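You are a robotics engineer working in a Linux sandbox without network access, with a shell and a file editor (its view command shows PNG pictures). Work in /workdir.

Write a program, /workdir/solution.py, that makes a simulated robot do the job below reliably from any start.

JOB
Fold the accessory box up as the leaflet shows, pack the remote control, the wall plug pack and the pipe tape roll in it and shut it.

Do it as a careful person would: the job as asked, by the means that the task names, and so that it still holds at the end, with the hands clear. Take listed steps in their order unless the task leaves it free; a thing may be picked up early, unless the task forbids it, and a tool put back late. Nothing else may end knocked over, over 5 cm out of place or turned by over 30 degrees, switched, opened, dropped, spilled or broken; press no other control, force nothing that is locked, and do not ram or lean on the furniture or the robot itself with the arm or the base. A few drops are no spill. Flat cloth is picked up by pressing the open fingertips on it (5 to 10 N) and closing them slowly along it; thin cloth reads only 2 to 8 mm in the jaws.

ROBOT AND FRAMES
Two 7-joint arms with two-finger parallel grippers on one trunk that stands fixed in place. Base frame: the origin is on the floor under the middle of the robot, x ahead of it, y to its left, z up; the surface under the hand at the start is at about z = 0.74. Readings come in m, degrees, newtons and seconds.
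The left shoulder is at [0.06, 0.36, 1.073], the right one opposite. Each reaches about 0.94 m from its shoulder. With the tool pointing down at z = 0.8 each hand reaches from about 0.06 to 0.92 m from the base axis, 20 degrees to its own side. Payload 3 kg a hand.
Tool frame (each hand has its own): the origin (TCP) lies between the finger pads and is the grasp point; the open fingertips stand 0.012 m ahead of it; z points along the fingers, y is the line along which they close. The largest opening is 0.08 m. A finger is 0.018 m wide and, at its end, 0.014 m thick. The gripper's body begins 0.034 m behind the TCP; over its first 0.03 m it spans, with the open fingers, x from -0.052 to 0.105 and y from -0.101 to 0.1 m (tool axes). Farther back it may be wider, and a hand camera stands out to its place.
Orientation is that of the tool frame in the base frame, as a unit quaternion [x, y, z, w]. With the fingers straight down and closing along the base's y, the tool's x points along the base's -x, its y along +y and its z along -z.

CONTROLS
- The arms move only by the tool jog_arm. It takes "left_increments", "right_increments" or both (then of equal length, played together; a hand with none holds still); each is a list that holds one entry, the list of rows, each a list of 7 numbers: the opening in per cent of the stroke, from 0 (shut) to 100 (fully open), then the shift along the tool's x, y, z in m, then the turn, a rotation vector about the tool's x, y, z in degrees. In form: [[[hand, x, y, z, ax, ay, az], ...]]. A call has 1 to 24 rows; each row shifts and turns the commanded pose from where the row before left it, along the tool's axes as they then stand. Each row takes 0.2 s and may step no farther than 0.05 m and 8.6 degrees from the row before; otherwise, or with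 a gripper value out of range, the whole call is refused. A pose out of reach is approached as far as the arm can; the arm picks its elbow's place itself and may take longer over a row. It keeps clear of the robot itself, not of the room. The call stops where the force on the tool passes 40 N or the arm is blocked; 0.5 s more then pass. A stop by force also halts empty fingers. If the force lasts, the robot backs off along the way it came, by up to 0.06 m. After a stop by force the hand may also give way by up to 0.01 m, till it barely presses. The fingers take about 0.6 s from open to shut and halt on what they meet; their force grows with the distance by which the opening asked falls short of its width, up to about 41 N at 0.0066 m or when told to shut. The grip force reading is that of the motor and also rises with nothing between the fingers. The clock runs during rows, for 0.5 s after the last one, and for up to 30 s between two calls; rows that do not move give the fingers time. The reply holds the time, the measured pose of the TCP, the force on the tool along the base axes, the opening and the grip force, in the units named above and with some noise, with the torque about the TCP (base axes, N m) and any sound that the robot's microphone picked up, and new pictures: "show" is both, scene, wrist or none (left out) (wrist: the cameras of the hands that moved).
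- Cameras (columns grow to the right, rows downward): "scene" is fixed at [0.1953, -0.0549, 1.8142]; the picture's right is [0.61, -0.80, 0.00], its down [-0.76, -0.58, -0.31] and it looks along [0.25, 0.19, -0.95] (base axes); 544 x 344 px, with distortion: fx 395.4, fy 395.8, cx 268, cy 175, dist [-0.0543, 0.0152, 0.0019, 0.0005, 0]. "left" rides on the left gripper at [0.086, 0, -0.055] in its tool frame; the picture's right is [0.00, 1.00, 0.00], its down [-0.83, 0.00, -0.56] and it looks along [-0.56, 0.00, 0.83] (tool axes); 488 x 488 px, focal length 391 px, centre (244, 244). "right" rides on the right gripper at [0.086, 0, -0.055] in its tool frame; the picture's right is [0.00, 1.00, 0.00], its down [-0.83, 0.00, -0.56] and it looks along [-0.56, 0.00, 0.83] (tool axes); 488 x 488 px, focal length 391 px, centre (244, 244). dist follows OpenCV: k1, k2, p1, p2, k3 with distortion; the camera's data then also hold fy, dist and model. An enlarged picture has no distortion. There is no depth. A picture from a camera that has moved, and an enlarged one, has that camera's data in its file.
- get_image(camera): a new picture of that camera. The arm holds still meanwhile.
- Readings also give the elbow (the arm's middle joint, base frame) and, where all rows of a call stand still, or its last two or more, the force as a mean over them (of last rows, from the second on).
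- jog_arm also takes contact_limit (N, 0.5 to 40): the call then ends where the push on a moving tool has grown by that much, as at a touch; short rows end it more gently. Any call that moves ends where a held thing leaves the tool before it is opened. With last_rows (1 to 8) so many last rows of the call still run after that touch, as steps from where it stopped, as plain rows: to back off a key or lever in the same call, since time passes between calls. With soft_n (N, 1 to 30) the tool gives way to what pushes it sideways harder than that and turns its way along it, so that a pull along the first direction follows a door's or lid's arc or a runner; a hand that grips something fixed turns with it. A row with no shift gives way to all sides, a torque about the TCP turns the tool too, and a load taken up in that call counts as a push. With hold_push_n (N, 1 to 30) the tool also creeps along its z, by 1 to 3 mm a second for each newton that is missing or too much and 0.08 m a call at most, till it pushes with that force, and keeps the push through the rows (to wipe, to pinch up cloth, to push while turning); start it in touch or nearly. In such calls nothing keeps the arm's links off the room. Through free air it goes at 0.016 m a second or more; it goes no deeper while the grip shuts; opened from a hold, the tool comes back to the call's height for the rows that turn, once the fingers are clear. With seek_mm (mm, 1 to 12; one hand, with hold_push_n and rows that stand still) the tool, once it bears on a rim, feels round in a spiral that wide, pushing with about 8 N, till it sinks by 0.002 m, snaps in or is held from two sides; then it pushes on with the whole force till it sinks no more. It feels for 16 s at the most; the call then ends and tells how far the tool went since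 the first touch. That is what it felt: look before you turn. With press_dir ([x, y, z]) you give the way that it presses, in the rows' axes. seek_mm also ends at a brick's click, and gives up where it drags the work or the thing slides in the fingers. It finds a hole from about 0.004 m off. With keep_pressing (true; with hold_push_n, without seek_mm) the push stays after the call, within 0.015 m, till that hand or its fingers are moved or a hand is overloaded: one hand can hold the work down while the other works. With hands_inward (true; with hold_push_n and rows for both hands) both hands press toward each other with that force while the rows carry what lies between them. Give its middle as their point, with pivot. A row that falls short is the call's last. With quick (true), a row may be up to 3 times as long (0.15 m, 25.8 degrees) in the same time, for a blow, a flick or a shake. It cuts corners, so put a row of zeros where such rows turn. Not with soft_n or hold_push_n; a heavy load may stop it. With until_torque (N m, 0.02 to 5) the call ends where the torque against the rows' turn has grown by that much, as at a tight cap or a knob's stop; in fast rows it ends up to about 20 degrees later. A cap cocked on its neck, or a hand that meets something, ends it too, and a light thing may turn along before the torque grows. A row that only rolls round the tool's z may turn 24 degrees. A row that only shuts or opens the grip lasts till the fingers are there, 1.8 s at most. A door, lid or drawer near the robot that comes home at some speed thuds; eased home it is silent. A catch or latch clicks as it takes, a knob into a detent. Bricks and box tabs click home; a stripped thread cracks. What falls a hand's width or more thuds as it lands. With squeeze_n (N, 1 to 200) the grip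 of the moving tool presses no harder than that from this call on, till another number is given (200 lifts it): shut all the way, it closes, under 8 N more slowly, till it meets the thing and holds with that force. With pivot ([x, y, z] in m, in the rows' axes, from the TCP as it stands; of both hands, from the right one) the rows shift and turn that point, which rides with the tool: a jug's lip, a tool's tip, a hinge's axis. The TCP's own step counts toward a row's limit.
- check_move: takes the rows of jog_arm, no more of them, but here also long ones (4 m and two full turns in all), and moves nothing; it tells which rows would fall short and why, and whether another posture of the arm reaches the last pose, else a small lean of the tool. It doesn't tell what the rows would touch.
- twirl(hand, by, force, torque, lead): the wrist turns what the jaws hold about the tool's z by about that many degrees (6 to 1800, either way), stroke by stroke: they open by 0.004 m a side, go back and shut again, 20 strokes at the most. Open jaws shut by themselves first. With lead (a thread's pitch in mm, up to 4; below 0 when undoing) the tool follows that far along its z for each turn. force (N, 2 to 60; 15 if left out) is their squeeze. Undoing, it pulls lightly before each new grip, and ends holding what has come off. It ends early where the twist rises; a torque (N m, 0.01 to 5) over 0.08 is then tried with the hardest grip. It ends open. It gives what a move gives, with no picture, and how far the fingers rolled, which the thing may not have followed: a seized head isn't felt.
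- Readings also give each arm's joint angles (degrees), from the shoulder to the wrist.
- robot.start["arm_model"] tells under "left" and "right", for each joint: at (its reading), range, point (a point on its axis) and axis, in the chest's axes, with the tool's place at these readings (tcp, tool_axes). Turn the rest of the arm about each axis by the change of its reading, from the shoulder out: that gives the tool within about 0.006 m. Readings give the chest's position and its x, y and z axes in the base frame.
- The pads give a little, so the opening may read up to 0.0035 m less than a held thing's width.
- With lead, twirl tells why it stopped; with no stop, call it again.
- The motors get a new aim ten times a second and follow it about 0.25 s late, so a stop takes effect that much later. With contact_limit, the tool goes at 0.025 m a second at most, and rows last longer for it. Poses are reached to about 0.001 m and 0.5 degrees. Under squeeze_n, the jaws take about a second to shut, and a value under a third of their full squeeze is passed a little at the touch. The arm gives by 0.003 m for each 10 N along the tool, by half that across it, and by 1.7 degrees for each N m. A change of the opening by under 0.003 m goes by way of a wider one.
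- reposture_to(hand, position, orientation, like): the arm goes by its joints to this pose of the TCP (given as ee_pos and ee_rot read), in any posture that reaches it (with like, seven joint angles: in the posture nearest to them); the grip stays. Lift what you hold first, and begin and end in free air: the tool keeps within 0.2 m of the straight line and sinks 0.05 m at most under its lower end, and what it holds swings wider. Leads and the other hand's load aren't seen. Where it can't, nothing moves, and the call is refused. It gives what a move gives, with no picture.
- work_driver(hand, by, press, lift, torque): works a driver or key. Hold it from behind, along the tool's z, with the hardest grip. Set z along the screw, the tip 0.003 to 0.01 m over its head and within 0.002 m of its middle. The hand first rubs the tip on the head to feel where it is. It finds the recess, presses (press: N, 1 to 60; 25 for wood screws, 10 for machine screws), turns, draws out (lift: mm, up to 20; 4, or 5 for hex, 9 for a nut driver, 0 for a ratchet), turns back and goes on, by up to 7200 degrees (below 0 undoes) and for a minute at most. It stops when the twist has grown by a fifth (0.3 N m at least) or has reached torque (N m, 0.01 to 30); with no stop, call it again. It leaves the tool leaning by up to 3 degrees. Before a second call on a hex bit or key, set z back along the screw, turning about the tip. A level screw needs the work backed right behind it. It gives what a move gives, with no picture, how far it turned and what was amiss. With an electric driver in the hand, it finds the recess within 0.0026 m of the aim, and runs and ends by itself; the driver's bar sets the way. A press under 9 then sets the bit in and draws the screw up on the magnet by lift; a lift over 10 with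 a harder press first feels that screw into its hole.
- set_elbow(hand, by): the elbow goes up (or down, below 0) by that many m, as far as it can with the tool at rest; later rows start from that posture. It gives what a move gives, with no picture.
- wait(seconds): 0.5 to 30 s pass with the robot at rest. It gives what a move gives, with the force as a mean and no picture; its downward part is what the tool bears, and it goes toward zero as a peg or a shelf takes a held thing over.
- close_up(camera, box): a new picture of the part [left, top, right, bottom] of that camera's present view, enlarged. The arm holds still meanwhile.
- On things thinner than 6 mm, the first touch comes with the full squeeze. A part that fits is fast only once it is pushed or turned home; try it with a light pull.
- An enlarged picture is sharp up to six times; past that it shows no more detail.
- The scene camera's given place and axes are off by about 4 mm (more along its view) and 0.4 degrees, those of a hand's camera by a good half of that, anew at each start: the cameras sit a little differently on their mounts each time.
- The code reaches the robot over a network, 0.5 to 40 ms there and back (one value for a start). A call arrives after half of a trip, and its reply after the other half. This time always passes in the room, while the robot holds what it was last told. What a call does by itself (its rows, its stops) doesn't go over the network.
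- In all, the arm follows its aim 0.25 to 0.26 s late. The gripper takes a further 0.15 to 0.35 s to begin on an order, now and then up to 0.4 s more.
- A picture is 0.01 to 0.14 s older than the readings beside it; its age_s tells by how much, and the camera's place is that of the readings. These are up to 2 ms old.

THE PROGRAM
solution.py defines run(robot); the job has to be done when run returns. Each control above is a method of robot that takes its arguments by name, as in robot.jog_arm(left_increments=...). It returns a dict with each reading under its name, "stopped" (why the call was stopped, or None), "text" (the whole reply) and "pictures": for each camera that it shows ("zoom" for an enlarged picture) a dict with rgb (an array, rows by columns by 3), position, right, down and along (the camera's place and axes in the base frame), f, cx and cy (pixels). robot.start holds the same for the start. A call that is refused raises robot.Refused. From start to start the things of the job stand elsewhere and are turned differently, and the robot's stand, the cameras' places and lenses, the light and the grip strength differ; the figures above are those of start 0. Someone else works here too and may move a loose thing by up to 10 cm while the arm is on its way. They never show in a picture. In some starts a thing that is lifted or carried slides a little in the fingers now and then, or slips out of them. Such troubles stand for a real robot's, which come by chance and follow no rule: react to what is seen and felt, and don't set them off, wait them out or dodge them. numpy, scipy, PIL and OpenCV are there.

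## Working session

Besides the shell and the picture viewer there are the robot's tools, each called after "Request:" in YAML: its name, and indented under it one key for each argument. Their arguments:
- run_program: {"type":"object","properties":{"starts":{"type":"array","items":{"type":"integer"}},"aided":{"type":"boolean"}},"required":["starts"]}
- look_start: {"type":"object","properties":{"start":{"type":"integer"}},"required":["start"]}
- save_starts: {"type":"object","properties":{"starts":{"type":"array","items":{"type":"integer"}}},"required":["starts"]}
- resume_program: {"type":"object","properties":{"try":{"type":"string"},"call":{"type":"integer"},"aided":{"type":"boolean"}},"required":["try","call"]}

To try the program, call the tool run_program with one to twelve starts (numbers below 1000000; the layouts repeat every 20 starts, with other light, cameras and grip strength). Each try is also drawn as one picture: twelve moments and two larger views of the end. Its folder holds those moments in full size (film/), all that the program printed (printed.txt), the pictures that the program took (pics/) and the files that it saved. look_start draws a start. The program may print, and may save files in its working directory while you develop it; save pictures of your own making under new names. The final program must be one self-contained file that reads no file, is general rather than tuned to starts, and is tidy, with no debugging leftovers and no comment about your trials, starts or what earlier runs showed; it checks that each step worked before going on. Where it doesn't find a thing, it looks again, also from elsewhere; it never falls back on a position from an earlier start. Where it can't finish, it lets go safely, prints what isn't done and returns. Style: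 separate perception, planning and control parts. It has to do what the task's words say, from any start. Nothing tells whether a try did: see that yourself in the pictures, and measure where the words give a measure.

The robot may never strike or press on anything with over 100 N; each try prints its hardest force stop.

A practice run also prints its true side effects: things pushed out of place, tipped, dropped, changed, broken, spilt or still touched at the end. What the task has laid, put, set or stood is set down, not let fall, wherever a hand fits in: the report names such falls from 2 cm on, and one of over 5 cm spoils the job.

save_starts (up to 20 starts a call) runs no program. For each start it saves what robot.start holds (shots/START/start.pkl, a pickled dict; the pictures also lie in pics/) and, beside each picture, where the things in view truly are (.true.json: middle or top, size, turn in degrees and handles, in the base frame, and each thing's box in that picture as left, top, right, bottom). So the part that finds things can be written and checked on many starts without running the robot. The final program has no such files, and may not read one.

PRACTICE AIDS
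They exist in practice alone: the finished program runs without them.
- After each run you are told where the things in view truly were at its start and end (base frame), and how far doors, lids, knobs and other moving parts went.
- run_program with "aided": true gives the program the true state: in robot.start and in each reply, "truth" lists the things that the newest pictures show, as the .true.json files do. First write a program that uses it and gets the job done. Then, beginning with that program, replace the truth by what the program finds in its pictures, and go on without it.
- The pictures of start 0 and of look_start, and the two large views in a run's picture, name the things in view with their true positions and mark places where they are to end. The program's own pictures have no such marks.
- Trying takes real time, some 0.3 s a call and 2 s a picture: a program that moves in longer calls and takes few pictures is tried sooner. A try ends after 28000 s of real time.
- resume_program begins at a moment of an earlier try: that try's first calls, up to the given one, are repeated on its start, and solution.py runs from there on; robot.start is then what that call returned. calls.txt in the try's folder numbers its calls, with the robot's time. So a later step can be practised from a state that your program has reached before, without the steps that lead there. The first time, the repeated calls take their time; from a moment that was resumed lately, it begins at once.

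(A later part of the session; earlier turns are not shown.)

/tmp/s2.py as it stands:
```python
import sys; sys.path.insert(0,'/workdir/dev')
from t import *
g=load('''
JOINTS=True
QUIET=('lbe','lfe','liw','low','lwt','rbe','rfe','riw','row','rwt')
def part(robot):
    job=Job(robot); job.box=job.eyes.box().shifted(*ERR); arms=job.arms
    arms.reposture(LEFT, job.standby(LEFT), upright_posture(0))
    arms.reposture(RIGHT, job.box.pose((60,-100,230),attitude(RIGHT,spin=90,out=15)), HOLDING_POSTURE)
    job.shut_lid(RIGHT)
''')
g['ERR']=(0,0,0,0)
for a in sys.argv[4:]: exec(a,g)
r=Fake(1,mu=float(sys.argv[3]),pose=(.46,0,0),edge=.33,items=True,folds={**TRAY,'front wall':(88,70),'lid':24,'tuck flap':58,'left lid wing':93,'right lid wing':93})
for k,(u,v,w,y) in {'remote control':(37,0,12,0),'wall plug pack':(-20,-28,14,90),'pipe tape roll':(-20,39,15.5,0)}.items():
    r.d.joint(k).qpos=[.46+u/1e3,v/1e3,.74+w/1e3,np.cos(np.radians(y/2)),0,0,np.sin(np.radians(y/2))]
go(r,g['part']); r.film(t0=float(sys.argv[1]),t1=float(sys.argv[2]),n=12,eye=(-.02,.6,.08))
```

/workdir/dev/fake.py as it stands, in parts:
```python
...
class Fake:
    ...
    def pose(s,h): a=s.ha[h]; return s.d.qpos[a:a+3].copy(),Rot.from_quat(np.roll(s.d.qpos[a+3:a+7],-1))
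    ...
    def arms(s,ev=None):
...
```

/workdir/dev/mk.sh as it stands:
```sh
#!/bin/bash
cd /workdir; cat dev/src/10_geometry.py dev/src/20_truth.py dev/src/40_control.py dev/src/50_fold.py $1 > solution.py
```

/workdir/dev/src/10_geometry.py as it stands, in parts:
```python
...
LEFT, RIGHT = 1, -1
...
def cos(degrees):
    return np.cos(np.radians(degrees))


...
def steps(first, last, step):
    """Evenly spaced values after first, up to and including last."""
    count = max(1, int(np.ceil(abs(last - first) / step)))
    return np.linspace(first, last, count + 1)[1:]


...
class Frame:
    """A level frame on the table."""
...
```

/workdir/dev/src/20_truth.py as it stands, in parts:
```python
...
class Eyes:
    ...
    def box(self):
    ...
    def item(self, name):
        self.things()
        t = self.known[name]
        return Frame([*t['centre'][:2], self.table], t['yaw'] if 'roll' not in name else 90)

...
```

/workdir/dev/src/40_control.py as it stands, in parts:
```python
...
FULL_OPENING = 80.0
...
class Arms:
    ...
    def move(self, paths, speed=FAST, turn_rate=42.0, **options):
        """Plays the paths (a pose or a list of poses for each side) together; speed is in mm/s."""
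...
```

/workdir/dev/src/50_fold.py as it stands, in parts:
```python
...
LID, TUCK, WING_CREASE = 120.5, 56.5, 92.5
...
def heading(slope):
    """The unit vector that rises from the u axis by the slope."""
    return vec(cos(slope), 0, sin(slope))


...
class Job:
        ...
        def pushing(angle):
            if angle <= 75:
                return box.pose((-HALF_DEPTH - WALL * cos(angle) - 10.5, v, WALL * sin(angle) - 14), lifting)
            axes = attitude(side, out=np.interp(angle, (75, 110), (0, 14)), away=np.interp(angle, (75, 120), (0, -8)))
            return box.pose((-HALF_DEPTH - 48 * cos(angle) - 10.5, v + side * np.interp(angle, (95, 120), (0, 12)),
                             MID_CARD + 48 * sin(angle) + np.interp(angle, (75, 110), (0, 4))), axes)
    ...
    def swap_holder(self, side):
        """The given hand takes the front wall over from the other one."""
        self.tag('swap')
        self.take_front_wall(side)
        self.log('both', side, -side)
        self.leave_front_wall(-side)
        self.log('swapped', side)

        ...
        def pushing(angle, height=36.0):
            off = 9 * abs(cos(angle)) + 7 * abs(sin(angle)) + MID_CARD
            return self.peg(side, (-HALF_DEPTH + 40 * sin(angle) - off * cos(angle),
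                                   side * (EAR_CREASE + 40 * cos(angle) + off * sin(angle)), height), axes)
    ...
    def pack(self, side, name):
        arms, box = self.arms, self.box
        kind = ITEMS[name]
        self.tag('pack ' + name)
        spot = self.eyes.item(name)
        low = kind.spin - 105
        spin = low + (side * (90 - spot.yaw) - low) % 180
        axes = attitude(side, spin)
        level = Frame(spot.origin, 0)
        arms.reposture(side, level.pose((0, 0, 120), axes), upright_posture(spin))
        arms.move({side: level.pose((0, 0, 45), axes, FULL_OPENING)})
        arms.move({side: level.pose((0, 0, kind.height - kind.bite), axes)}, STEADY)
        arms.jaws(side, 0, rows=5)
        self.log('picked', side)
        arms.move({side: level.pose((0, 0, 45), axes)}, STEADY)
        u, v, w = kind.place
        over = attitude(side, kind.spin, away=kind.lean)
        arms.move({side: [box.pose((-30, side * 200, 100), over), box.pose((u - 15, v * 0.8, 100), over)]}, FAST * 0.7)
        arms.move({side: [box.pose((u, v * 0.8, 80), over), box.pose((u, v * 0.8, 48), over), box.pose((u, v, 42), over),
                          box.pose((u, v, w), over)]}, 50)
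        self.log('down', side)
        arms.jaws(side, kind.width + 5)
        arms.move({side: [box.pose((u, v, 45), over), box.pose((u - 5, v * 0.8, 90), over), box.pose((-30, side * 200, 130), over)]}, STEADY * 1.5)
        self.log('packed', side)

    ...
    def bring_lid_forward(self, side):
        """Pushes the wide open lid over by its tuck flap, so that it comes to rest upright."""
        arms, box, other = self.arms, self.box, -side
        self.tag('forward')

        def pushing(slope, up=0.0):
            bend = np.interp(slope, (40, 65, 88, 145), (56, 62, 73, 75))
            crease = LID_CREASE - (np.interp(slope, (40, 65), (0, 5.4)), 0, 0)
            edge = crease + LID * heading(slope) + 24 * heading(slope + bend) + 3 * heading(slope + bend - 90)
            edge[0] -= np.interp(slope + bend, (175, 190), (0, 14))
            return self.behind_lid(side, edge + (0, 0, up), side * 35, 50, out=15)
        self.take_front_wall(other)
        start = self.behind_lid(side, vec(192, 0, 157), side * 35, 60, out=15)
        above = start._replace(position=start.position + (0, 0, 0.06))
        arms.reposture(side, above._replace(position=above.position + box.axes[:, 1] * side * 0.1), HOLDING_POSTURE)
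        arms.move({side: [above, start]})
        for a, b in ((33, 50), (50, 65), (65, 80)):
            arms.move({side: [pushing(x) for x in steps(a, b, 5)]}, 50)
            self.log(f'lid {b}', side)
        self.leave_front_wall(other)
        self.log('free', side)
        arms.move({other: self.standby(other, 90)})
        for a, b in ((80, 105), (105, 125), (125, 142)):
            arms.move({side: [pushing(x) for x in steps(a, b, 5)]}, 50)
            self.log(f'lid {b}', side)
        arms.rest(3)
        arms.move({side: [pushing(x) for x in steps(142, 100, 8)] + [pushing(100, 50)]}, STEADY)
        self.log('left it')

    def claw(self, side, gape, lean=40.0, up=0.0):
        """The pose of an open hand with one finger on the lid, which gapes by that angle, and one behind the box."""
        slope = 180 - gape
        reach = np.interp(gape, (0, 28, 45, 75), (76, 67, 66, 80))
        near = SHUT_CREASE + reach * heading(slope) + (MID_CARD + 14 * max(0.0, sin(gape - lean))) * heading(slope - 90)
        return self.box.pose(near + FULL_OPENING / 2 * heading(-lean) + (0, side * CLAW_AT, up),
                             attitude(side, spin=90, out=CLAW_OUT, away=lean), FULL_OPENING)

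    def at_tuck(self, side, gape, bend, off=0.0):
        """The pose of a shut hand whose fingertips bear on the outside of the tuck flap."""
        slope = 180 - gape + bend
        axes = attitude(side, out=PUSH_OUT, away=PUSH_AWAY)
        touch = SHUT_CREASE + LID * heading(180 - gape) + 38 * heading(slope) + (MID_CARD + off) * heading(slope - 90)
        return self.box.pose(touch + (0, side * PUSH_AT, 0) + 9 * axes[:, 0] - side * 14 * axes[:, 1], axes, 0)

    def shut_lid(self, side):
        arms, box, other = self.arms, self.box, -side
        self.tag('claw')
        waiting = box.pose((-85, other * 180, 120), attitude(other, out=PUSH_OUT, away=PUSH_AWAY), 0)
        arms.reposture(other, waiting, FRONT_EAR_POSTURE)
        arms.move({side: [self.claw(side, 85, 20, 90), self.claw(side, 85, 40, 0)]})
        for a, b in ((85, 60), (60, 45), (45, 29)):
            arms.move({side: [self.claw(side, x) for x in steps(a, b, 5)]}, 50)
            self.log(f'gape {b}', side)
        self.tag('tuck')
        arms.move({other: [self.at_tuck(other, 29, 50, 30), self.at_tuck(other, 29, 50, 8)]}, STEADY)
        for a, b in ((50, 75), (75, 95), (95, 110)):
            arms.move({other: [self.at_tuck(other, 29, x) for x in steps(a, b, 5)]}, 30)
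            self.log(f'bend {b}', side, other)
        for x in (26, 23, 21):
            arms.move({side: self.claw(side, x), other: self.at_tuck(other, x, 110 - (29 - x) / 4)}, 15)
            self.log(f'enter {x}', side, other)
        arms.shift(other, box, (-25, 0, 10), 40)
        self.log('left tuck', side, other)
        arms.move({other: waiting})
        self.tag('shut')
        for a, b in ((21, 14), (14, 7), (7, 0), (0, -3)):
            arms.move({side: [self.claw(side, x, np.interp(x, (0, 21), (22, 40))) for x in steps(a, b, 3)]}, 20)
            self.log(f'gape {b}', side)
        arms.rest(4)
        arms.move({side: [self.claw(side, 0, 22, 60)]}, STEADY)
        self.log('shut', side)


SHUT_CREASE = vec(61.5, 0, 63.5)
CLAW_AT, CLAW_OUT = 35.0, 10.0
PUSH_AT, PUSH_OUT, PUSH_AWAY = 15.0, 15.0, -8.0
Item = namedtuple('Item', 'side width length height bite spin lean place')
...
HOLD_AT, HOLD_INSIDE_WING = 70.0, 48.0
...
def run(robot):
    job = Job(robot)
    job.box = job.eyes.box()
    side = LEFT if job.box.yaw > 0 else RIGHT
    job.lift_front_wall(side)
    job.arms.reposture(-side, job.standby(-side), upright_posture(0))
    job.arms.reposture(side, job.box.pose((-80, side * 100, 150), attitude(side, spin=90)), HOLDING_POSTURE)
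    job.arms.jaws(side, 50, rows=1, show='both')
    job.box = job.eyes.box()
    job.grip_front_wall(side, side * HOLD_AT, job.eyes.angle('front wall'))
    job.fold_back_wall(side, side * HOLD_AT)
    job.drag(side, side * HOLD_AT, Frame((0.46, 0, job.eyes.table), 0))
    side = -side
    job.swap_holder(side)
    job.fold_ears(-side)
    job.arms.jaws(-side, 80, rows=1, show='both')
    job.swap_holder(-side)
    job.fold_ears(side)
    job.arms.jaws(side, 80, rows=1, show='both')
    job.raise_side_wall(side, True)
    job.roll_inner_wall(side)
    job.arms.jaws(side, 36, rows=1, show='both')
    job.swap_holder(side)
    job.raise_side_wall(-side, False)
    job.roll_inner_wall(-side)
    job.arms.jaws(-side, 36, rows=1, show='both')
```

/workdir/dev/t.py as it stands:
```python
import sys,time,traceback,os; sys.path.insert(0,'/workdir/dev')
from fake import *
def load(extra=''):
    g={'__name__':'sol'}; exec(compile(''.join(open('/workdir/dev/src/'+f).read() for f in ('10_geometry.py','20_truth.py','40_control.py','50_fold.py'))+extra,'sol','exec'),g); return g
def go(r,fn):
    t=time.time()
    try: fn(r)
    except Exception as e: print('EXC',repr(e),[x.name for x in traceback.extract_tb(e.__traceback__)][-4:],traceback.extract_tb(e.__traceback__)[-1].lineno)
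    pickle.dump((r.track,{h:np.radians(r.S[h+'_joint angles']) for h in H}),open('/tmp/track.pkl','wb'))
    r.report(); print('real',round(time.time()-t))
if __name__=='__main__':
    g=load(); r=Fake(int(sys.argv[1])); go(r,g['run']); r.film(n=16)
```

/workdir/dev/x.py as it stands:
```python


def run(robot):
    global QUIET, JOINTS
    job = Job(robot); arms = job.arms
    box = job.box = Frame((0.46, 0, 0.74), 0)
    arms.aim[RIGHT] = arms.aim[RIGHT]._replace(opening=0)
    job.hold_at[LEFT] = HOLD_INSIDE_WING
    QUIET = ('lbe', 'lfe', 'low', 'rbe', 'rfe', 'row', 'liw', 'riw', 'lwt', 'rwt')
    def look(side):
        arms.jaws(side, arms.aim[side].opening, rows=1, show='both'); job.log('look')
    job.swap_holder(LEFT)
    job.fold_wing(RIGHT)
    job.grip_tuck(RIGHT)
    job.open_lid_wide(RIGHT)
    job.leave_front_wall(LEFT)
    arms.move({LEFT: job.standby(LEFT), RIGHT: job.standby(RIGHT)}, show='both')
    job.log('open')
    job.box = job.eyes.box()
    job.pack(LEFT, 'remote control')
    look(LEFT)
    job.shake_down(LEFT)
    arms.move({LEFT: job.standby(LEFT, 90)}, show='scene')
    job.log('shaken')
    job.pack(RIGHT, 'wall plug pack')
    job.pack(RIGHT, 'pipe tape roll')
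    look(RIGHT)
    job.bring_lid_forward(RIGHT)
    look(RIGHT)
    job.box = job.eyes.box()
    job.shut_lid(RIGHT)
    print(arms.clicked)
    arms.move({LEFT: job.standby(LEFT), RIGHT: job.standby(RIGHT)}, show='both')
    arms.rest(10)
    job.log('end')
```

View /workdir/runs/038_start1/film.png

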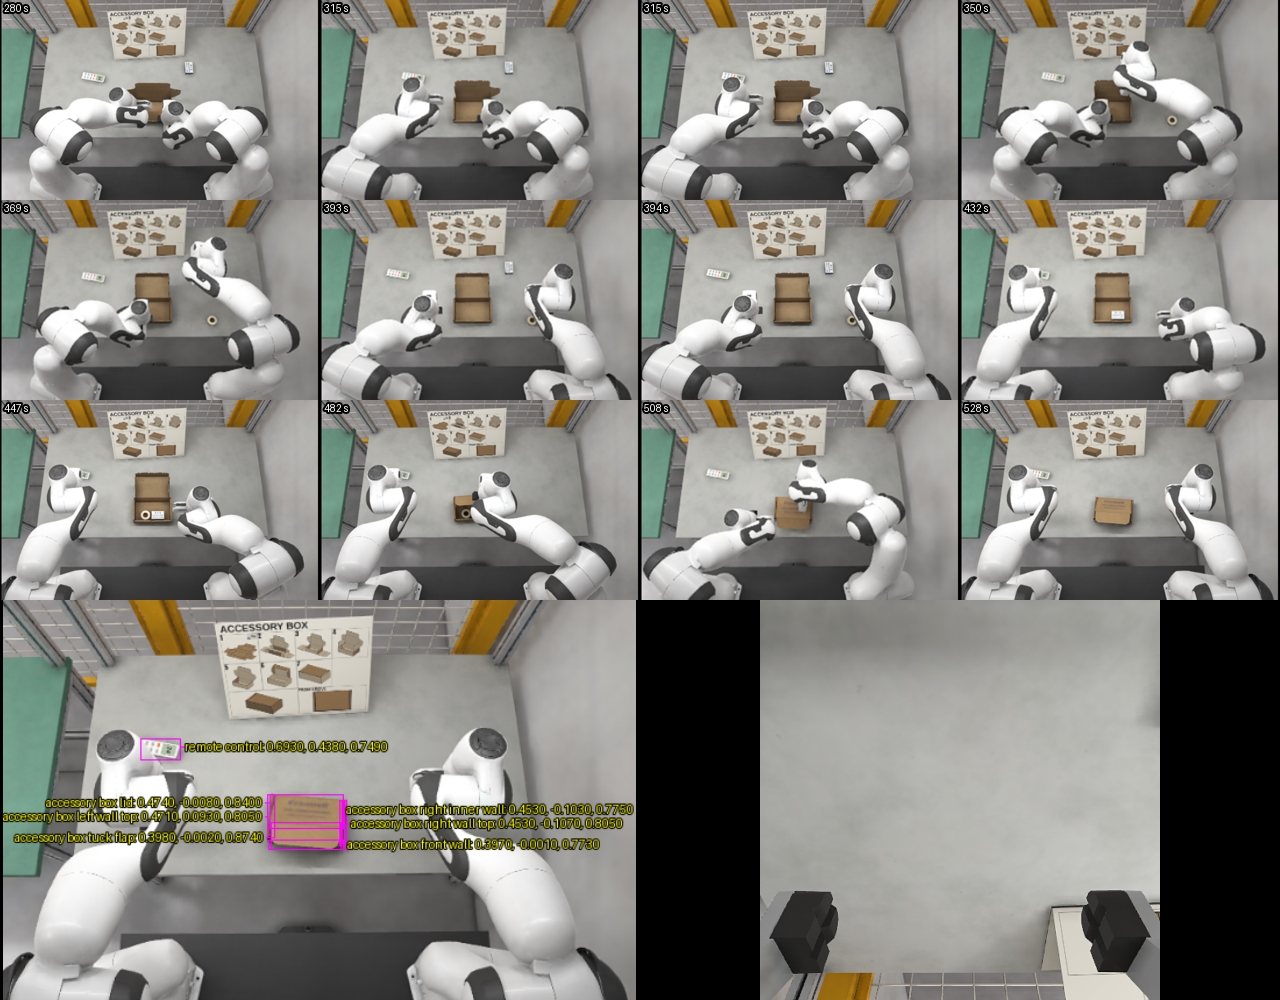

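```bash
cd /workdir/dev
python - <<'E'
p='src/50_fold.py'; s=open(p).read()
s=s.replace("(56, 62, 73, 75))","(56, 61, 66, 66))")
s=s.replace("""        def pushing(slope, up=0.0):
            bend""","""        def pushing(slope, up=0.0, opening=50.0):
            bend""").replace("side * 35, 50, out=15)","side * 35, opening, out=15)")
s=s.replace("[pushing(x) for x in steps(142, 100, 8)] + [pushing(100, 50)]","[pushing(x, 0, 70) for x in steps(142, 108, 8)] + [pushing(108, 50, 70)]")
s=s.replace("touch = SHUT_CREASE + LID * heading(180 - gape) + 38 * heading(slope)","touch = SHUT_CREASE + (6, 0, 0) + LID * heading(180 - gape) + 34 * heading(slope)")
s=s.replace("PUSH_AT, PUSH_OUT, PUSH_AWAY = 15.0, 15.0, -8.0","PUSH_AT, PUSH_OUT, PUSH_AWAY = 15.0, 15.0, -13.0")
s=s.replace("((85, 60), (60, 45), (45, 29))","((85, 60), (60, 45), (45, 34))").replace("self.at_tuck(other, 29, 50, 30), self.at_tuck(other, 29, 50, 8)","self.at_tuck(other, 32, 50, 30), self.at_tuck(other, 32, 50, 8)")
s=s.replace("((50, 75), (75, 95), (95, 110))","((50, 75), (75, 95), (95, 114))").replace("[self.at_tuck(other, 29, x) for x","[self.at_tuck(other, 32, x) for x")
s=s.replace("""for x in (26, 23, 21):
            arms.move({side: self.claw(side, x), other: self.at_tuck(other, x, 110 - (29 - x) / 4)}, 15)""","""for x, bend in ((28, 112), (25, 110), (22, 106)):
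            arms.move({side: self.claw(side, x + 2), other: self.at_tuck(other, x, bend)}, 15)""")
s=s.replace("((21, 14), (14, 7), (7, 0), (0, -3))","((24, 14), (14, 7), (7, 0), (0, -3))").replace("np.interp(x, (0, 21), (22, 40))","np.interp(x, (0, 24), (22, 40))")
s=s.replace("""        arms.move({side: level.pose((0, 0, 45), axes, FULL_OPENING)})
""","""        arms.move({side: level.pose((0, 0, 70), axes, FULL_OPENING)}, show='both')
        level = Frame(self.eyes.item(name).origin, 0)
        arms.move({side: level.pose((0, 0, 45), axes)})
""")
open(p,'w').write(s)
E
python /tmp/s2.py 8 100 .45 | sed 's/ rc.*y[-0-9]* |/ |/' | cut -c1-230 | tail -18; grep -n " 373.1" ../runs/038_start1/calls.txt
python - <<'E'
s=open('/workdir/dev/x.py').read()
a=s.index("    job.swap_holder(LEFT)"); b=s.index("    job.box = job.eyes.box()")
s=s[:a]+s[b:]
s=s.replace("    arms.aim[RIGHT] = arms.aim[RIGHT]._replace(opening=0)\n    job.hold_at[LEFT] = HOLD_INSIDE_WING","    job.hold_at = {LEFT: 48, RIGHT: -48}; JOINTS = False")
open('/workdir/dev/x.py','w').write(s)
E
./mk.sh dev/x.py
```

```text
  16.3 bend 75 box [1, 0, 1] y-0.2 bw=92 fw=83 llw=93 l=56 rlw=93 tf=83 | r [37.7, -35.0, 76.3] F[0, 0, 0] o80.0 q7,41,23,102,13,71,-65 | l [-71.1, 1.5, 107.8] F[-2, 0, 2] o-0.0 q53,11,-0,151,31,-2,20
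  17.6 bend 95 box [7, -1, 1] y-1.4 bw=92 fw=83 llw=93 l=58 rlw=93 tf=90 | r [38.2, -35.1, 76.5] F[1, 0, 0] o80.0 q7,41,23,102,13,71,-65 | l [-62.5, 1.7, 100.2] F[-3, 0, 2] o-0.0 q50,13,3,149,32,-3,18
  18.9 bend 114 box [9, -1, 1] y-2.0 bw=92 fw=83 llw=93 l=58 rlw=93 tf=106 | r [39.2, -35.3, 76.5] F[3, -1, 0] o80.1 q7,41,23,102,13,71,-65 | l [-52.7, 2.0, 96.4] F[-5, 1, 2] o-0.0 q47,15,4,148,32,-3,17
  19.9 enter 28 box [8, -1, 1] y-2.3 bw=92 fw=83 llw=93 l=61 rlw=93 tf=106 | r [38.0, -35.3, 73.8] F[6, -1, 3] o80.2 q7,41,23,103,13,70,-65 | l [-55.3, 1.9, 89.0] F[-4, 1, 2] o-0.0 q45,16,6,148,33,-4,16
  21.0 enter 25 box [7, -1, 1] y-2.9 bw=92 fw=83 llw=93 l=63 rlw=93 tf=106 | r [36.1, -35.5, 71.1] F[7, -1, 3] o80.2 q7,41,23,103,13,70,-65 | l [-57.7, 2.1, 83.2] F[-4, 1, 2] o-0.0 q44,17,8,148,33,-5,16
  22.1 enter 22 box [4, 0, 1] y-3.8 bw=92 fw=83 llw=93 l=65 rlw=93 tf=106 | r [33.3, -35.5, 68.2] F[6, -1, 3] o80.2 q7,41,23,104,13,69,-65 | l [-60.6, 2.0, 77.4] F[-4, 1, 2] o-0.0 q43,18,10,148,33,-6,16
  23.4 left tuck box [2, 0, 1] y-4.3 bw=92 fw=83 llw=93 l=64 rlw=93 tf=97 | r [31.3, -35.2, 68.1] F[2, 0, 3] o80.1 q7,41,23,104,13,69,-65 | l [-83.9, 1.5, 86.5] F[0, 0, 0] o-0.0 q47,15,8,151,35,-6,18
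  26.2 gape 14 box [0, 0, 1] y-5.0 bw=92 fw=83 llw=93 l=73 rlw=93 tf=98 | r [27.4, -35.1, 62.7] F[3, 0, 4] o80.0 q8,37,23,111,12,59,-66
  27.3 gape 7 box [-1, -1, 1] y-5.4 bw=92 fw=83 llw=93 l=80 rlw=93 tf=96 | r [25.0, -35.1, 57.3] F[2, 0, 4] o80.0 q8,34,23,115,12,52,-66
  28.4 gape 0 box [-1, -1, 1] y-5.4 bw=92 fw=83 llw=93 l=89 rlw=93 tf=91 | r [23.2, -35.0, 51.4] F[1, 0, 3] o80.0 q10,32,23,120,11,44,-66
  29.1 gape -3 box [-1, -1, 1] y-5.4 bw=92 fw=83 llw=93 l=91 rlw=93 tf=89 | r [23.1, -35.0, 48.7] F[1, 0, 6] o80.1 q10,33,23,119,11,44,-66
  34.4 shut box [-2, -1, 1] y-5.4 bw=91 fw=83 llw=93 l=91 rlw=93 tf=89 | r [22.6, -35.0, 110.0] F[0, 0, 0] o80.0 q8,25,25,120,13,51,-66
               gap 0.255 bulge bulge lim 25 l4 low 0.312 rl7 side 0.48  
claw           gap 0.162 hand hand lim 4 l4 low 0.13 rl7 side 0.5  
tuck           gap 0.039 hand hand lim 2 l4 low 0.121 rl7 side 0.48  left body/tuck flap 3@20; left body/lid 4@20; left body/left lid wing 10@20
shut           gap 0.127 hand bulge lim 2 l4 low 0.121 rl7 side 0.48  
calls 23 time 34 hardest 8
real 24
180:180 373.1 s jog_arm
```

```bash
cd /workdir/dev; python - <<'E'
p='src/50_fold.py'; s=open(p).read()
s=s.replace("reach = np.interp(gape, (0, 28, 45, 75), (76, 67, 66, 80))","""behind = np.interp(gape, (0, 24, 34, 45), (2, 2, 1.5, 11))
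        reach = min(80.0, (FULL_OPENING * cos(lean) - behind) / cos(min(gape, 60)))""")
s=s.replace("        arms.move({side: [self.claw(side, 85, 20, 90), self.claw(side, 85, 40, 0)]})","        arms.move({side: [self.claw(side, 85, 30, 90), self.claw(side, 85, 40, 0)]})")
open(p,'w').write(s)
E
python /tmp/s2.py 8 100 .45 | sed 's/ rc.*y[-0-9]* |/ |/' | cut -c1-230 | tail -21; ./mk.sh dev/x.py
```

```text
  10.6 gape 45 box [0, 0, 1] y-0.0 bw=92 fw=83 llw=93 l=43 rlw=93 tf=58 | r [44.1, -35.0, 90.9] F[1, 0, 2] o80.0 q7,40,23,101,14,73,-65
  11.7 gape 34 box [-1, 0, 1] y-0.2 bw=92 fw=83 llw=93 l=54 rlw=93 tf=58 | r [34.0, -35.1, 80.4] F[2, 0, 2] o80.0 q7,40,23,103,14,71,-65
  16.7 bend 75 box [0, 0, 1] y-0.3 bw=92 fw=83 llw=93 l=56 rlw=93 tf=83 | r [33.2, -35.0, 79.4] F[0, 0, 0] o80.0 q7,40,23,103,14,71,-65 | l [-71.1, 1.5, 107.8] F[-2, 0, 2] o-0.0 q53,11,-0,151,31,-2,20
  18.0 bend 95 box [3, 0, 1] y-0.7 bw=92 fw=83 llw=93 l=57 rlw=93 tf=98 | r [34.0, -35.2, 79.3] F[2, 0, 0] o80.1 q7,40,23,103,14,71,-65 | l [-62.8, 1.8, 100.5] F[-4, 1, 3] o-0.0 q50,13,3,149,32,-3,18
  19.3 bend 114 box [4, 0, 1] y-1.2 bw=91 fw=83 llw=93 l=57 rlw=93 tf=114 | r [34.9, -35.4, 79.3] F[4, -1, 0] o80.1 q7,40,23,103,14,71,-65 | l [-52.8, 2.0, 96.7] F[-5, 1, 3] o-0.0 q47,15,4,148,32,-3,17
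  20.3 enter 28 box [4, 0, 1] y-1.3 bw=92 fw=83 llw=93 l=59 rlw=93 tf=112 | r [35.0, -35.1, 74.7] F[4, 0, 3] o80.1 q7,40,23,103,14,70,-66 | l [-55.5, 1.6, 88.9] F[-4, 0, 2] o-0.0 q45,16,6,148,33,-4,16
  21.4 enter 25 box [4, 0, 1] y-1.4 bw=92 fw=83 llw=93 l=62 rlw=93 tf=110 | r [35.2, -35.0, 70.7] F[4, 0, 3] o80.1 q7,41,23,103,14,70,-66 | l [-57.9, 1.8, 83.2] F[-5, 1, 2] o-0.0 q44,17,8,148,33,-5,16
  22.5 enter 22 box [4, 0, 1] y-1.4 bw=92 fw=83 llw=93 l=65 rlw=93 tf=107 | r [35.3, -35.1, 66.8] F[4, 0, 3] o80.1 q8,41,23,103,14,70,-66 | l [-60.7, 1.9, 77.3] F[-4, 1, 2] o-0.0 q43,18,10,148,33,-6,16
  23.8 left tuck box [4, 0, 1] y-1.5 bw=92 fw=83 llw=93 l=64 rlw=93 tf=98 | r [34.5, -35.1, 67.1] F[2, 0, 3] o80.1 q8,41,23,103,14,70,-66 | l [-83.9, 1.5, 86.5] F[0, 0, 0] o-0.0 q47,15,8,151,35,-6,18
  26.6 gape 14 box [1, 0, 1] y-2.1 bw=92 fw=83 llw=93 l=74 rlw=93 tf=98 | r [31.2, -35.1, 61.6] F[3, 0, 4] o80.0 q8,37,23,110,13,60,-66
  27.7 gape 7 box [0, 0, 1] y-2.4 bw=92 fw=83 llw=93 l=81 rlw=93 tf=95 | r [29.0, -35.1, 56.8] F[2, 0, 4] o80.0 q9,35,22,114,12,52,-67
  28.8 gape 0 box [0, 0, 1] y-2.4 bw=92 fw=83 llw=93 l=89 rlw=93 tf=91 | r [27.0, -35.0, 51.4] F[1, 0, 3] o80.0 q10,33,22,119,11,45,-66
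  29.5 gape -3 box [0, 0, 1] y-2.4 bw=92 fw=83 llw=93 l=91 rlw=93 tf=89 | r [26.8, -35.0, 48.8] F[1, 0, 6] o80.0 q10,33,22,119,11,45,-67
  34.8 shut box [0, 0, 1] y-2.4 bw=92 fw=83 llw=93 l=91 rlw=93 tf=89 | r [26.4, -35.0, 110.0] F[0, 0, 0] o80.0 q9,25,24,120,13,51,-66
               gap 0.255 bulge bulge lim 25 l4 low 0.312 rl7 side 0.48  
claw           gap 0.159 hand hand lim 4 l4 low 0.133 rl7 side 0.5  
tuck           gap 0.035 hand hand lim 2 l4 low 0.119 rl7 side 0.48  left body/tuck flap 0@19; left body/lid 1@19; left body/left lid wing 6@20
shut           gap 0.128 hand bulge lim 2 l4 low 0.121 rl7 side 0.48  
TOUCH 19.6 ('tuck', 'left body', 'tuck flap')
calls 23 time 35 hardest 6
real 13
```

Request:
resume_program:
  try: "038_start1"
  call: 180
  aided: true

```text
start 1: the program ran to its end; ended at 534 s after 79 calls; force stops 0; side effects: none; picture: runs/039_start1/film.png
truly, at the start (base frame, m): accessory box middle [0.458, -0.015, 0.741], turned -87.0 degrees; remote control middle [0.672, 0.346, 0.749], turned 169.0 degrees; accessory box inside top [0.462, -0.015, 0.743], turned -87.0 degrees; wall plug pack middle [0.729, -0.217, 0.751], turned 1.0 degrees; pipe tape roll middle [0.408, -0.331, 0.752], turned 105.0 degrees; accessory box left lid wing middle [0.638, 0.108, 0.741], turned to 0.0 degrees (shut 90.0, open 0.0); accessory box left back ear middle [0.544, 0.116, 0.741], turned to 0.0 degrees (shut 90.0, open 0.0); accessory box left inner wall middle [0.449, 0.189, 0.741], turned to 0.0 degrees (shut 90.0, open 0.0); accessory box left wall top middle [0.451, 0.155, 0.741], turned to 0.0 degrees (shut 90.0, open 0.0); accessory box left outer wall middle [0.452, 0.12, 0.741], turned to 0.0 degrees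 (shut 90.0, open 0.0); accessory box right inner wall middle [0.467, -0.219, 0.741], turned to 0.0 degrees (shut 90.0, open 0.0); accessory box lid middle [0.643, -0.007, 0.741], turned to -0.0 degrees (shut 90.0, open 0.0); accessory box right wall top middle [0.466, -0.185, 0.741], turned to 0.0 degrees (shut 90.0, open 0.0); accessory box back wall middle [0.551, -0.011, 0.741], turned to -0.0 degrees (shut 90.0, open 0.0); accessory box tuck flap middle [0.73, -0.003, 0.741], turned to -0.0 degrees (shut 90.0, open 0.0); accessory box right outer wall middle [0.464, -0.15, 0.741], turned to 0.0 degrees (shut 90.0, open 0.0)
truly, at the end (base frame, m): accessory box right wall top middle [0.471, -0.104, 0.805], turned to 79.1 degrees (shut 90.0, open 0.0); accessory box left wall top middle [0.476, 0.097, 0.805], turned to 81.2 degrees (shut 90.0, open 0.0); accessory box right inner wall middle [0.471, -0.1, 0.775], turned to 100.2 degrees (shut 90.0, open 0.0); accessory box left inner wall middle [0.476, 0.093, 0.775], turned to 98.1 degrees (shut 90.0, open 0.0); accessory box lid middle [0.478, -0.004, 0.802], turned to 94.5 degrees (shut 90.0, open 0.0); accessory box back wall middle [0.536, -0.005, 0.773], turned to 87.6 degrees (shut 90.0, open 0.0); accessory box tuck flap middle [0.417, -0.002, 0.772], turned to 84.5 degrees (shut 90.0, open 0.0); accessory box front wall middle [0.409, -0.002, 0.773], turned to 83.6 degrees (shut 90.0, open 0.0)
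truly, parts that move: accessory box left lid wing turns from 90 (shut) to 0 (open) degrees: 0 at the start, 0 to 96.2 on the way, 94.4 at the end; accessory box left back ear turns from 90 (shut) to 0 (open) degrees: 0 at the start, 0 to 89.5 on the way, 89.5 at the end; accessory box left inner wall turns from 90 (shut) to 0 (open) degrees: 0 at the start, 0 to 98.1 on the way, 98.1 at the end; accessory box left wall top turns from 90 (shut) to 0 (open) degrees: 0 at the start, 0 to 81.2 on the way, 81.2 at the end; accessory box left outer wall turns from 90 (shut) to 0 (open) degrees: 0 at the start, 0 to 89.6 on the way, 89.6 at the end; accessory box right inner wall turns from 90 (shut) to 0 (open) degrees: 0 at the start, 0 to 100.2 on the way, 100.2 at the end; accessory box lid turns from 90 (shut) to 0 (open) degrees: -0 at the start, -88.5 to 94.6 on the way, 94.5 at the end; accessory box right wall top turns from 90 (shut) to 0 (open) degrees: 0 at the start, 0 to 79.3 on the way, 79.1 at the end
40, 15]y108 | r [33.3, -36.0, 80.3] F[2, -1, 2] o80.1
 500.3 bend 75 box [0, -1, 1] y-3.4 bw=87 fw=89 llw=94 l=61 rlw=96 tf=74 rc[36, -2, 12]y-177 wpp[-23, -29, 14]y92 ptr[-18, 39, 15]y107 | r [33.6, -35.8, 79.8] F[0, 0, 0] o80.1 | l [-70.5, 1.4, 107.6] F[-1, 0, 2] o0.0
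 501.6 bend 95 box [1, -2, 1] y-4.6 bw=87 fw=89 llw=94 l=62 rlw=96 tf=93 rc[37, -2, 12]y-178 wpp[-22, -30, 14]y92 ptr[-17, 39, 15]y107 | r [33.9, -36.0, 80.0] F[2, -1, 1] o80.1 | l [-61.1, 1.0, 99.5] F[-3, 1, 2] o0.0
 503.0 bend 114 box [3, -1, 1] y-5.7 bw=87 fw=89 llw=94 l=62 rlw=96 tf=108 rc[39, -2, 12]y-179 wpp[-21, -29, 14]y91 ptr[-15, 40, 15]y106 | r [34.2, -36.0, 80.3] F[3, 0, 0] o80.1 | l [-52.1, 1.3, 94.8] F[-5, 0, 3] o0.0
 504.1 enter 28 box [3, -2, 1] y-5.7 bw=87 fw=89 llw=94 l=65 rlw=96 tf=106 rc[39, -2, 12]y-179 wpp[-21, -30, 14]y91 ptr[-14, 40, 15]y106 | r [34.5, -37.1, 73.4] F[3, -1, 2] o80.1 | l [-54.1, 1.6, 88.3] F[-5, 0, 1] o0.0
 505.3 enter 25 box [3, -2, 1] y-5.7 bw=87 fw=89 llw=94 l=68 rlw=96 tf=104 rc[39, -2, 12]y-179 wpp[-21, -29, 14]y91 ptr[-14, 40, 15]y106 | r [34.3, -36.3, 69.7] F[3, -1, 1] o80.1 | l [-56.6, 1.9, 82.2] F[-3, 0, 1] o0.0
 506.4 enter 22 box [3, -2, 1] y-5.7 bw=87 fw=89 llw=94 l=71 rlw=96 tf=102 rc[39, -2, 12]y-179 wpp[-21, -29, 14]y91 ptr[-14, 40, 15]y106 | r [34.3, -36.1, 66.2] F[3, -1, 3] o80.1 | l [-58.8, 1.5, 77.1] F[-3, 0, 0] o0.0
 507.8 left tuck box [3, -2, 1] y-5.7 bw=87 fw=87 llw=94 l=71 rlw=96 tf=97 rc[39, -3, 12]y-179 wpp[-21, -30, 14]y91 ptr[-14, 40, 15]y105 | r [33.6, -35.9, 65.8] F[2, 0, 1] o80.1 | l [-83.6, 0.7, 87.9] F[0, 0, 0] o0.0
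 511.5 gape 14 box [0, -4, 1] y-6.9 bw=87 fw=84 llw=94 l=78 rlw=96 tf=93 rc[36, -5, 12]y-180 wpp[-25, -31, 14]y90 ptr[-17, 38, 15]y105 | r [30.4, -36.7, 62.0] F[1, -1, 3] o80.1
 512.7 gape 7 box [-2, -4, 1] y-6.9 bw=88 fw=84 llw=94 l=87 rlw=96 tf=90 rc[35, -5, 12]y-180 wpp[-26, -32, 14]y90 ptr[-18, 38, 15]y104 | r [28.1, -36.3, 55.5] F[1, -1, 3] o80.1
 513.8 gape 0 box [-2, -5, 1] y-7.4 bw=88 fw=84 llw=94 l=94 rlw=96 tf=85 rc[34, -5, 12]y180 wpp[-27, -31, 14]y89 ptr[-18, 38, 15]y104 | r [27.5, -36.2, 50.9] F[1, 0, 1] o80.1
 514.6 gape -3 box [-2, -5, 1] y-7.4 bw=88 fw=84 llw=94 l=95 rlw=96 tf=84 rc[34, -5, 12]y180 wpp[-27, -31, 14]y89 ptr[-18, 38, 15]y104 | r [27.4, -36.3, 49.4] F[2, 0, 8] o80.1
 520.5 shut box [-2, -5, 1] y-7.4 bw=88 fw=84 llw=94 l=94 rlw=96 tf=84 rc[34, -5, 12]y180 wpp[-27, -31, 14]y89 ptr[-18, 38, 15]y104 | r [27.0, -35.7, 109.9] F[0, -1, 0] o80.1
False
 534.2 end bw=88 fw=84 l=94 tf=84
```

```bash
cd /workdir; cut -c1-220 runs/039_start1/printed.txt | sed 's/wpp.*y[-0-9]* |/ |/' | head -32
```

```text
 382.1 picked box [0, 0, 1] y0.0 bw=85 fw=88 llw=94 l=-46 rlw=96 tf=55 | l [232.0, 438.4, 8.4] F[0, 1, -1] o43.4
 390.3 down box [0, 0, 1] y0.0 bw=85 fw=88 llw=94 l=-46 rlw=96 tf=55 rc[-1, 0, 30]y180 | l [-0.7, -0.2, 28.7] F[0, 0, -1] o43.4
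 394.8 packed box [0, 0, 1] y0.0 bw=85 fw=88 llw=94 l=-46 rlw=96 tf=55 rc[0, 0, 12]y180 | l [-29.0, 199.3, 130.7] F[0, 0, 0] o49.5
 395.6 look box [0, 0, 1] y0.0 bw=85 fw=88 llw=94 l=-46 rlw=96 tf=55 rc[0, 0, 12]y180
 403.6 tipped box [14, 0, 41] y0.0 t40 bw=85 fw=89 llw=94 rc[50, 1, 24]y-180 | l [-14.6, 47.9, 103.2] F[0, -1, 4] o2.7
 409.2 level box [1, 1, 1] y0.0 bw=85 fw=90 llw=94 l=-46 rc[39, 2, 12]y-180 | l [-100.2, 169.5, 129.3] F[1, 1, 0] o35.8
 411.0 shaken box [1, 1, 1] y0.0 llw=94 rlw=96 tf=55 rc[39, 2, 12]y-180
 419.8 picked box [1, 1, 1] y0.0 bw=85 llw=94 l=-46 rlw=96 tf=55 rc[39, 2, 12]y-180 | r [268.3, -216.4, 11.6] F[-1, 0, -1] o69.3
 427.4 down box [1, 1, 1] y0.0 bw=85 fw=90 l=-46 rc[39, 2, 12]y-180  | r [-19.7, -27.6, 24.7] F[0, 0, 0] o69.3
 431.6 packed box [1, 1, 1] y0.0 bw=85 fw=90 llw=94 l=-46 rlw=96 tf=55 rc[39, 2, 12]y-180  | r [-29.9, -201.2, 129.2] F[0, 0, 0] o75.2
 437.8 picked box [1, 1, 1] y0.0 fw=90 llw=94 rlw=96 rc[39, 2, 12]y-180  | r [-52.7, -329.8, 15.2] F[0, -1, 1] o49.1
 444.5 down box [1, 1, 1] y0.0 bw=85 fw=90 l=-46 rc[39, 2, 12]y-180  | r [-20.3, 39.1, 27.3] F[0, 0, 0] o49.1
 449.2 packed box [1, 1, 1] y0.0 bw=85 fw=90 llw=94 l=-46 rlw=96 tf=55 rc[39, 2, 12]y-180  | r [-31.6, -200.2, 130.3] F[0, 0, 0] o55.5
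 449.9 look box [1, 1, 1] y0.0 bw=85 fw=90 llw=94 l=-46 rlw=96 tf=55 rc[39, 2, 12]y-180 wpp[-20, -28, 14]y90 ptr[-20, 39, 15]y105
 462.1 lid 50 box [-1, 1, 2] y0.0 bw=85 fw=89 llw=94 l=-35 rlw=96 tf=57 rc[35, 2, 12]y-180  | r [113.6, -35.8, 180.2] F[0, 1, 1] o50.4
 463.9 lid 65 box [-1, 1, 2] y0.0 bw=85 fw=89 llw=94 l=-18 rlw=96 tf=63 rc[35, 2, 12]y-180  | r [75.7, -36.0, 194.7] F[1, 0, 2] o50.6
 465.6 lid 80 box [-1, 1, 2] y0.0 bw=85 fw=89 llw=94 l=-2 rlw=96 tf=63 rc[35, 2, 12]y-180  | r [39.9, -35.6, 199.1] F[1, 0, 2] o50.5
 468.9 free box [-1, 1, 1] y0.0 bw=85 llw=94 l=-2 rlw=96 tf=63 rc[35, 2, 12]y-180  | r [39.4, -35.3, 199.4] F[0, -1, 1] o50.5
 473.9 lid 105 box [-1, 1, 1] y0.0 bw=85 fw=89 llw=94 l=23 rlw=96 tf=62 rc[35, 2, 12]y-180  | r [-18.0, -35.2, 186.9] F[0, 0, 1] o50.5
 476.1 lid 125 box [-1, 1, 1] y0.0 fw=89 llw=94 l=41 rlw=96 tf=61 rc[35, 2, 12]y-180  | r [-70.6, -36.1, 161.2] F[0, 1, 1] o50.5
 477.4 lid 142 box [-1, 1, 1] y-0.6 fw=89 llw=94 l=56 rlw=96 tf=62 rc[35, 2, 12]y-180  | r [-95.0, -35.1, 129.8] F[0, 0, 2] o51.0
 483.9 left it box [16, 2, 1] y5.7 fw=89 llw=94 l=18 rlw=96 tf=56 rc[51, 7, 12]y-174 wpp[-3, -29, 14]y96 ptr[-8, 38, 15]y111
 484.7 look box [16, 2, 1] y5.7 bw=87 fw=89 llw=94 l=18 rlw=96 tf=56 rc[51, 7, 12]y-174 wpp[-3, -29, 14]y96 ptr[-8, 38, 15]y111
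 492.7 gape 60 box [-5, 0, 1] y-2.3 bw=87 llw=94 l=33 rlw=96 tf=56 rc[30, 0, 12]y-176  | r [58.0, -37.3, 111.4] F[0, 0, 0] o80.0
 494.1 gape 45 box [-5, 0, 1] y-2.3 bw=87 fw=89 llw=94 l=48 rlw=96 tf=56 rc[30, 0, 12]y-176  | r [44.1, -36.7, 90.6] F[1, -1, 1] o80.1
 495.2 gape 34 box [-6, 0, 1] y-2.3 bw=87 fw=89 llw=94 l=58 rlw=96 tf=56 rc[30, 1, 12]y-176  | r [33.3, -36.0, 80.3] F[2, -1, 2] o80.1
 500.3 bend 75 box [0, -1, 1] y-3.4 bw=87 fw=89 llw=94 l=61 rlw=96 tf=74 rc[36, -2, 12]y-177  | r [33.6, -35.8, 79.8] F[0, 0, 0] o80.1 | l [-70.5, 1.4, 107.6] F[-1, 0, 2] o0.0
 501.6 bend 95 box [1, -2, 1] y-4.6 bw=87 fw=89 llw=94 l=62 rlw=96 tf=93 rc[37, -2, 12]y-178  | r [33.9, -36.0, 80.0] F[2, -1, 1] o80.1 | l [-61.1, 1.0, 99.5] F[-3, 1, 2] o0.0
 503.0 bend 114 box [3, -1, 1] y-5.7 bw=87 fw=89 llw=94 l=62 rlw=96 tf=108 rc[39, -2, 12]y-179  | r [34.2, -36.0, 80.3] F[3, 0, 0] o80.1 | l [-52.1, 1.3, 94.8] F[-5, 0, 3] o0.0
 504.1 enter 28 box [3, -2, 1] y-5.7 bw=87 fw=89 llw=94 l=65 rlw=96 tf=106 rc[39, -2, 12]y-179  | r [34.5, -37.1, 73.4] F[3, -1, 2] o80.1 | l [-54.1, 1.6, 88.3] F[-5, 0, 1] o0.0
 505.3 enter 25 box [3, -2, 1] y-5.7 bw=87 fw=89 llw=94 l=68 rlw=96 tf=104 rc[39, -2, 12]y-179  | r [34.3, -36.3, 69.7] F[3, -1, 1] o80.1 | l [-56.6, 1.9, 82.2] F[-3, 0, 1] o0.0
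 506.4 enter 22 box [3, -2, 1] y-5.7 bw=87 fw=89 llw=94 l=71 rlw=96 tf=102 rc[39, -2, 12]y-179  | r [34.3, -36.1, 66.2] F[3, -1, 3] o80.1 | l [-58.8, 1.5, 77.1] F[-3, 0, 0] o0.0
```

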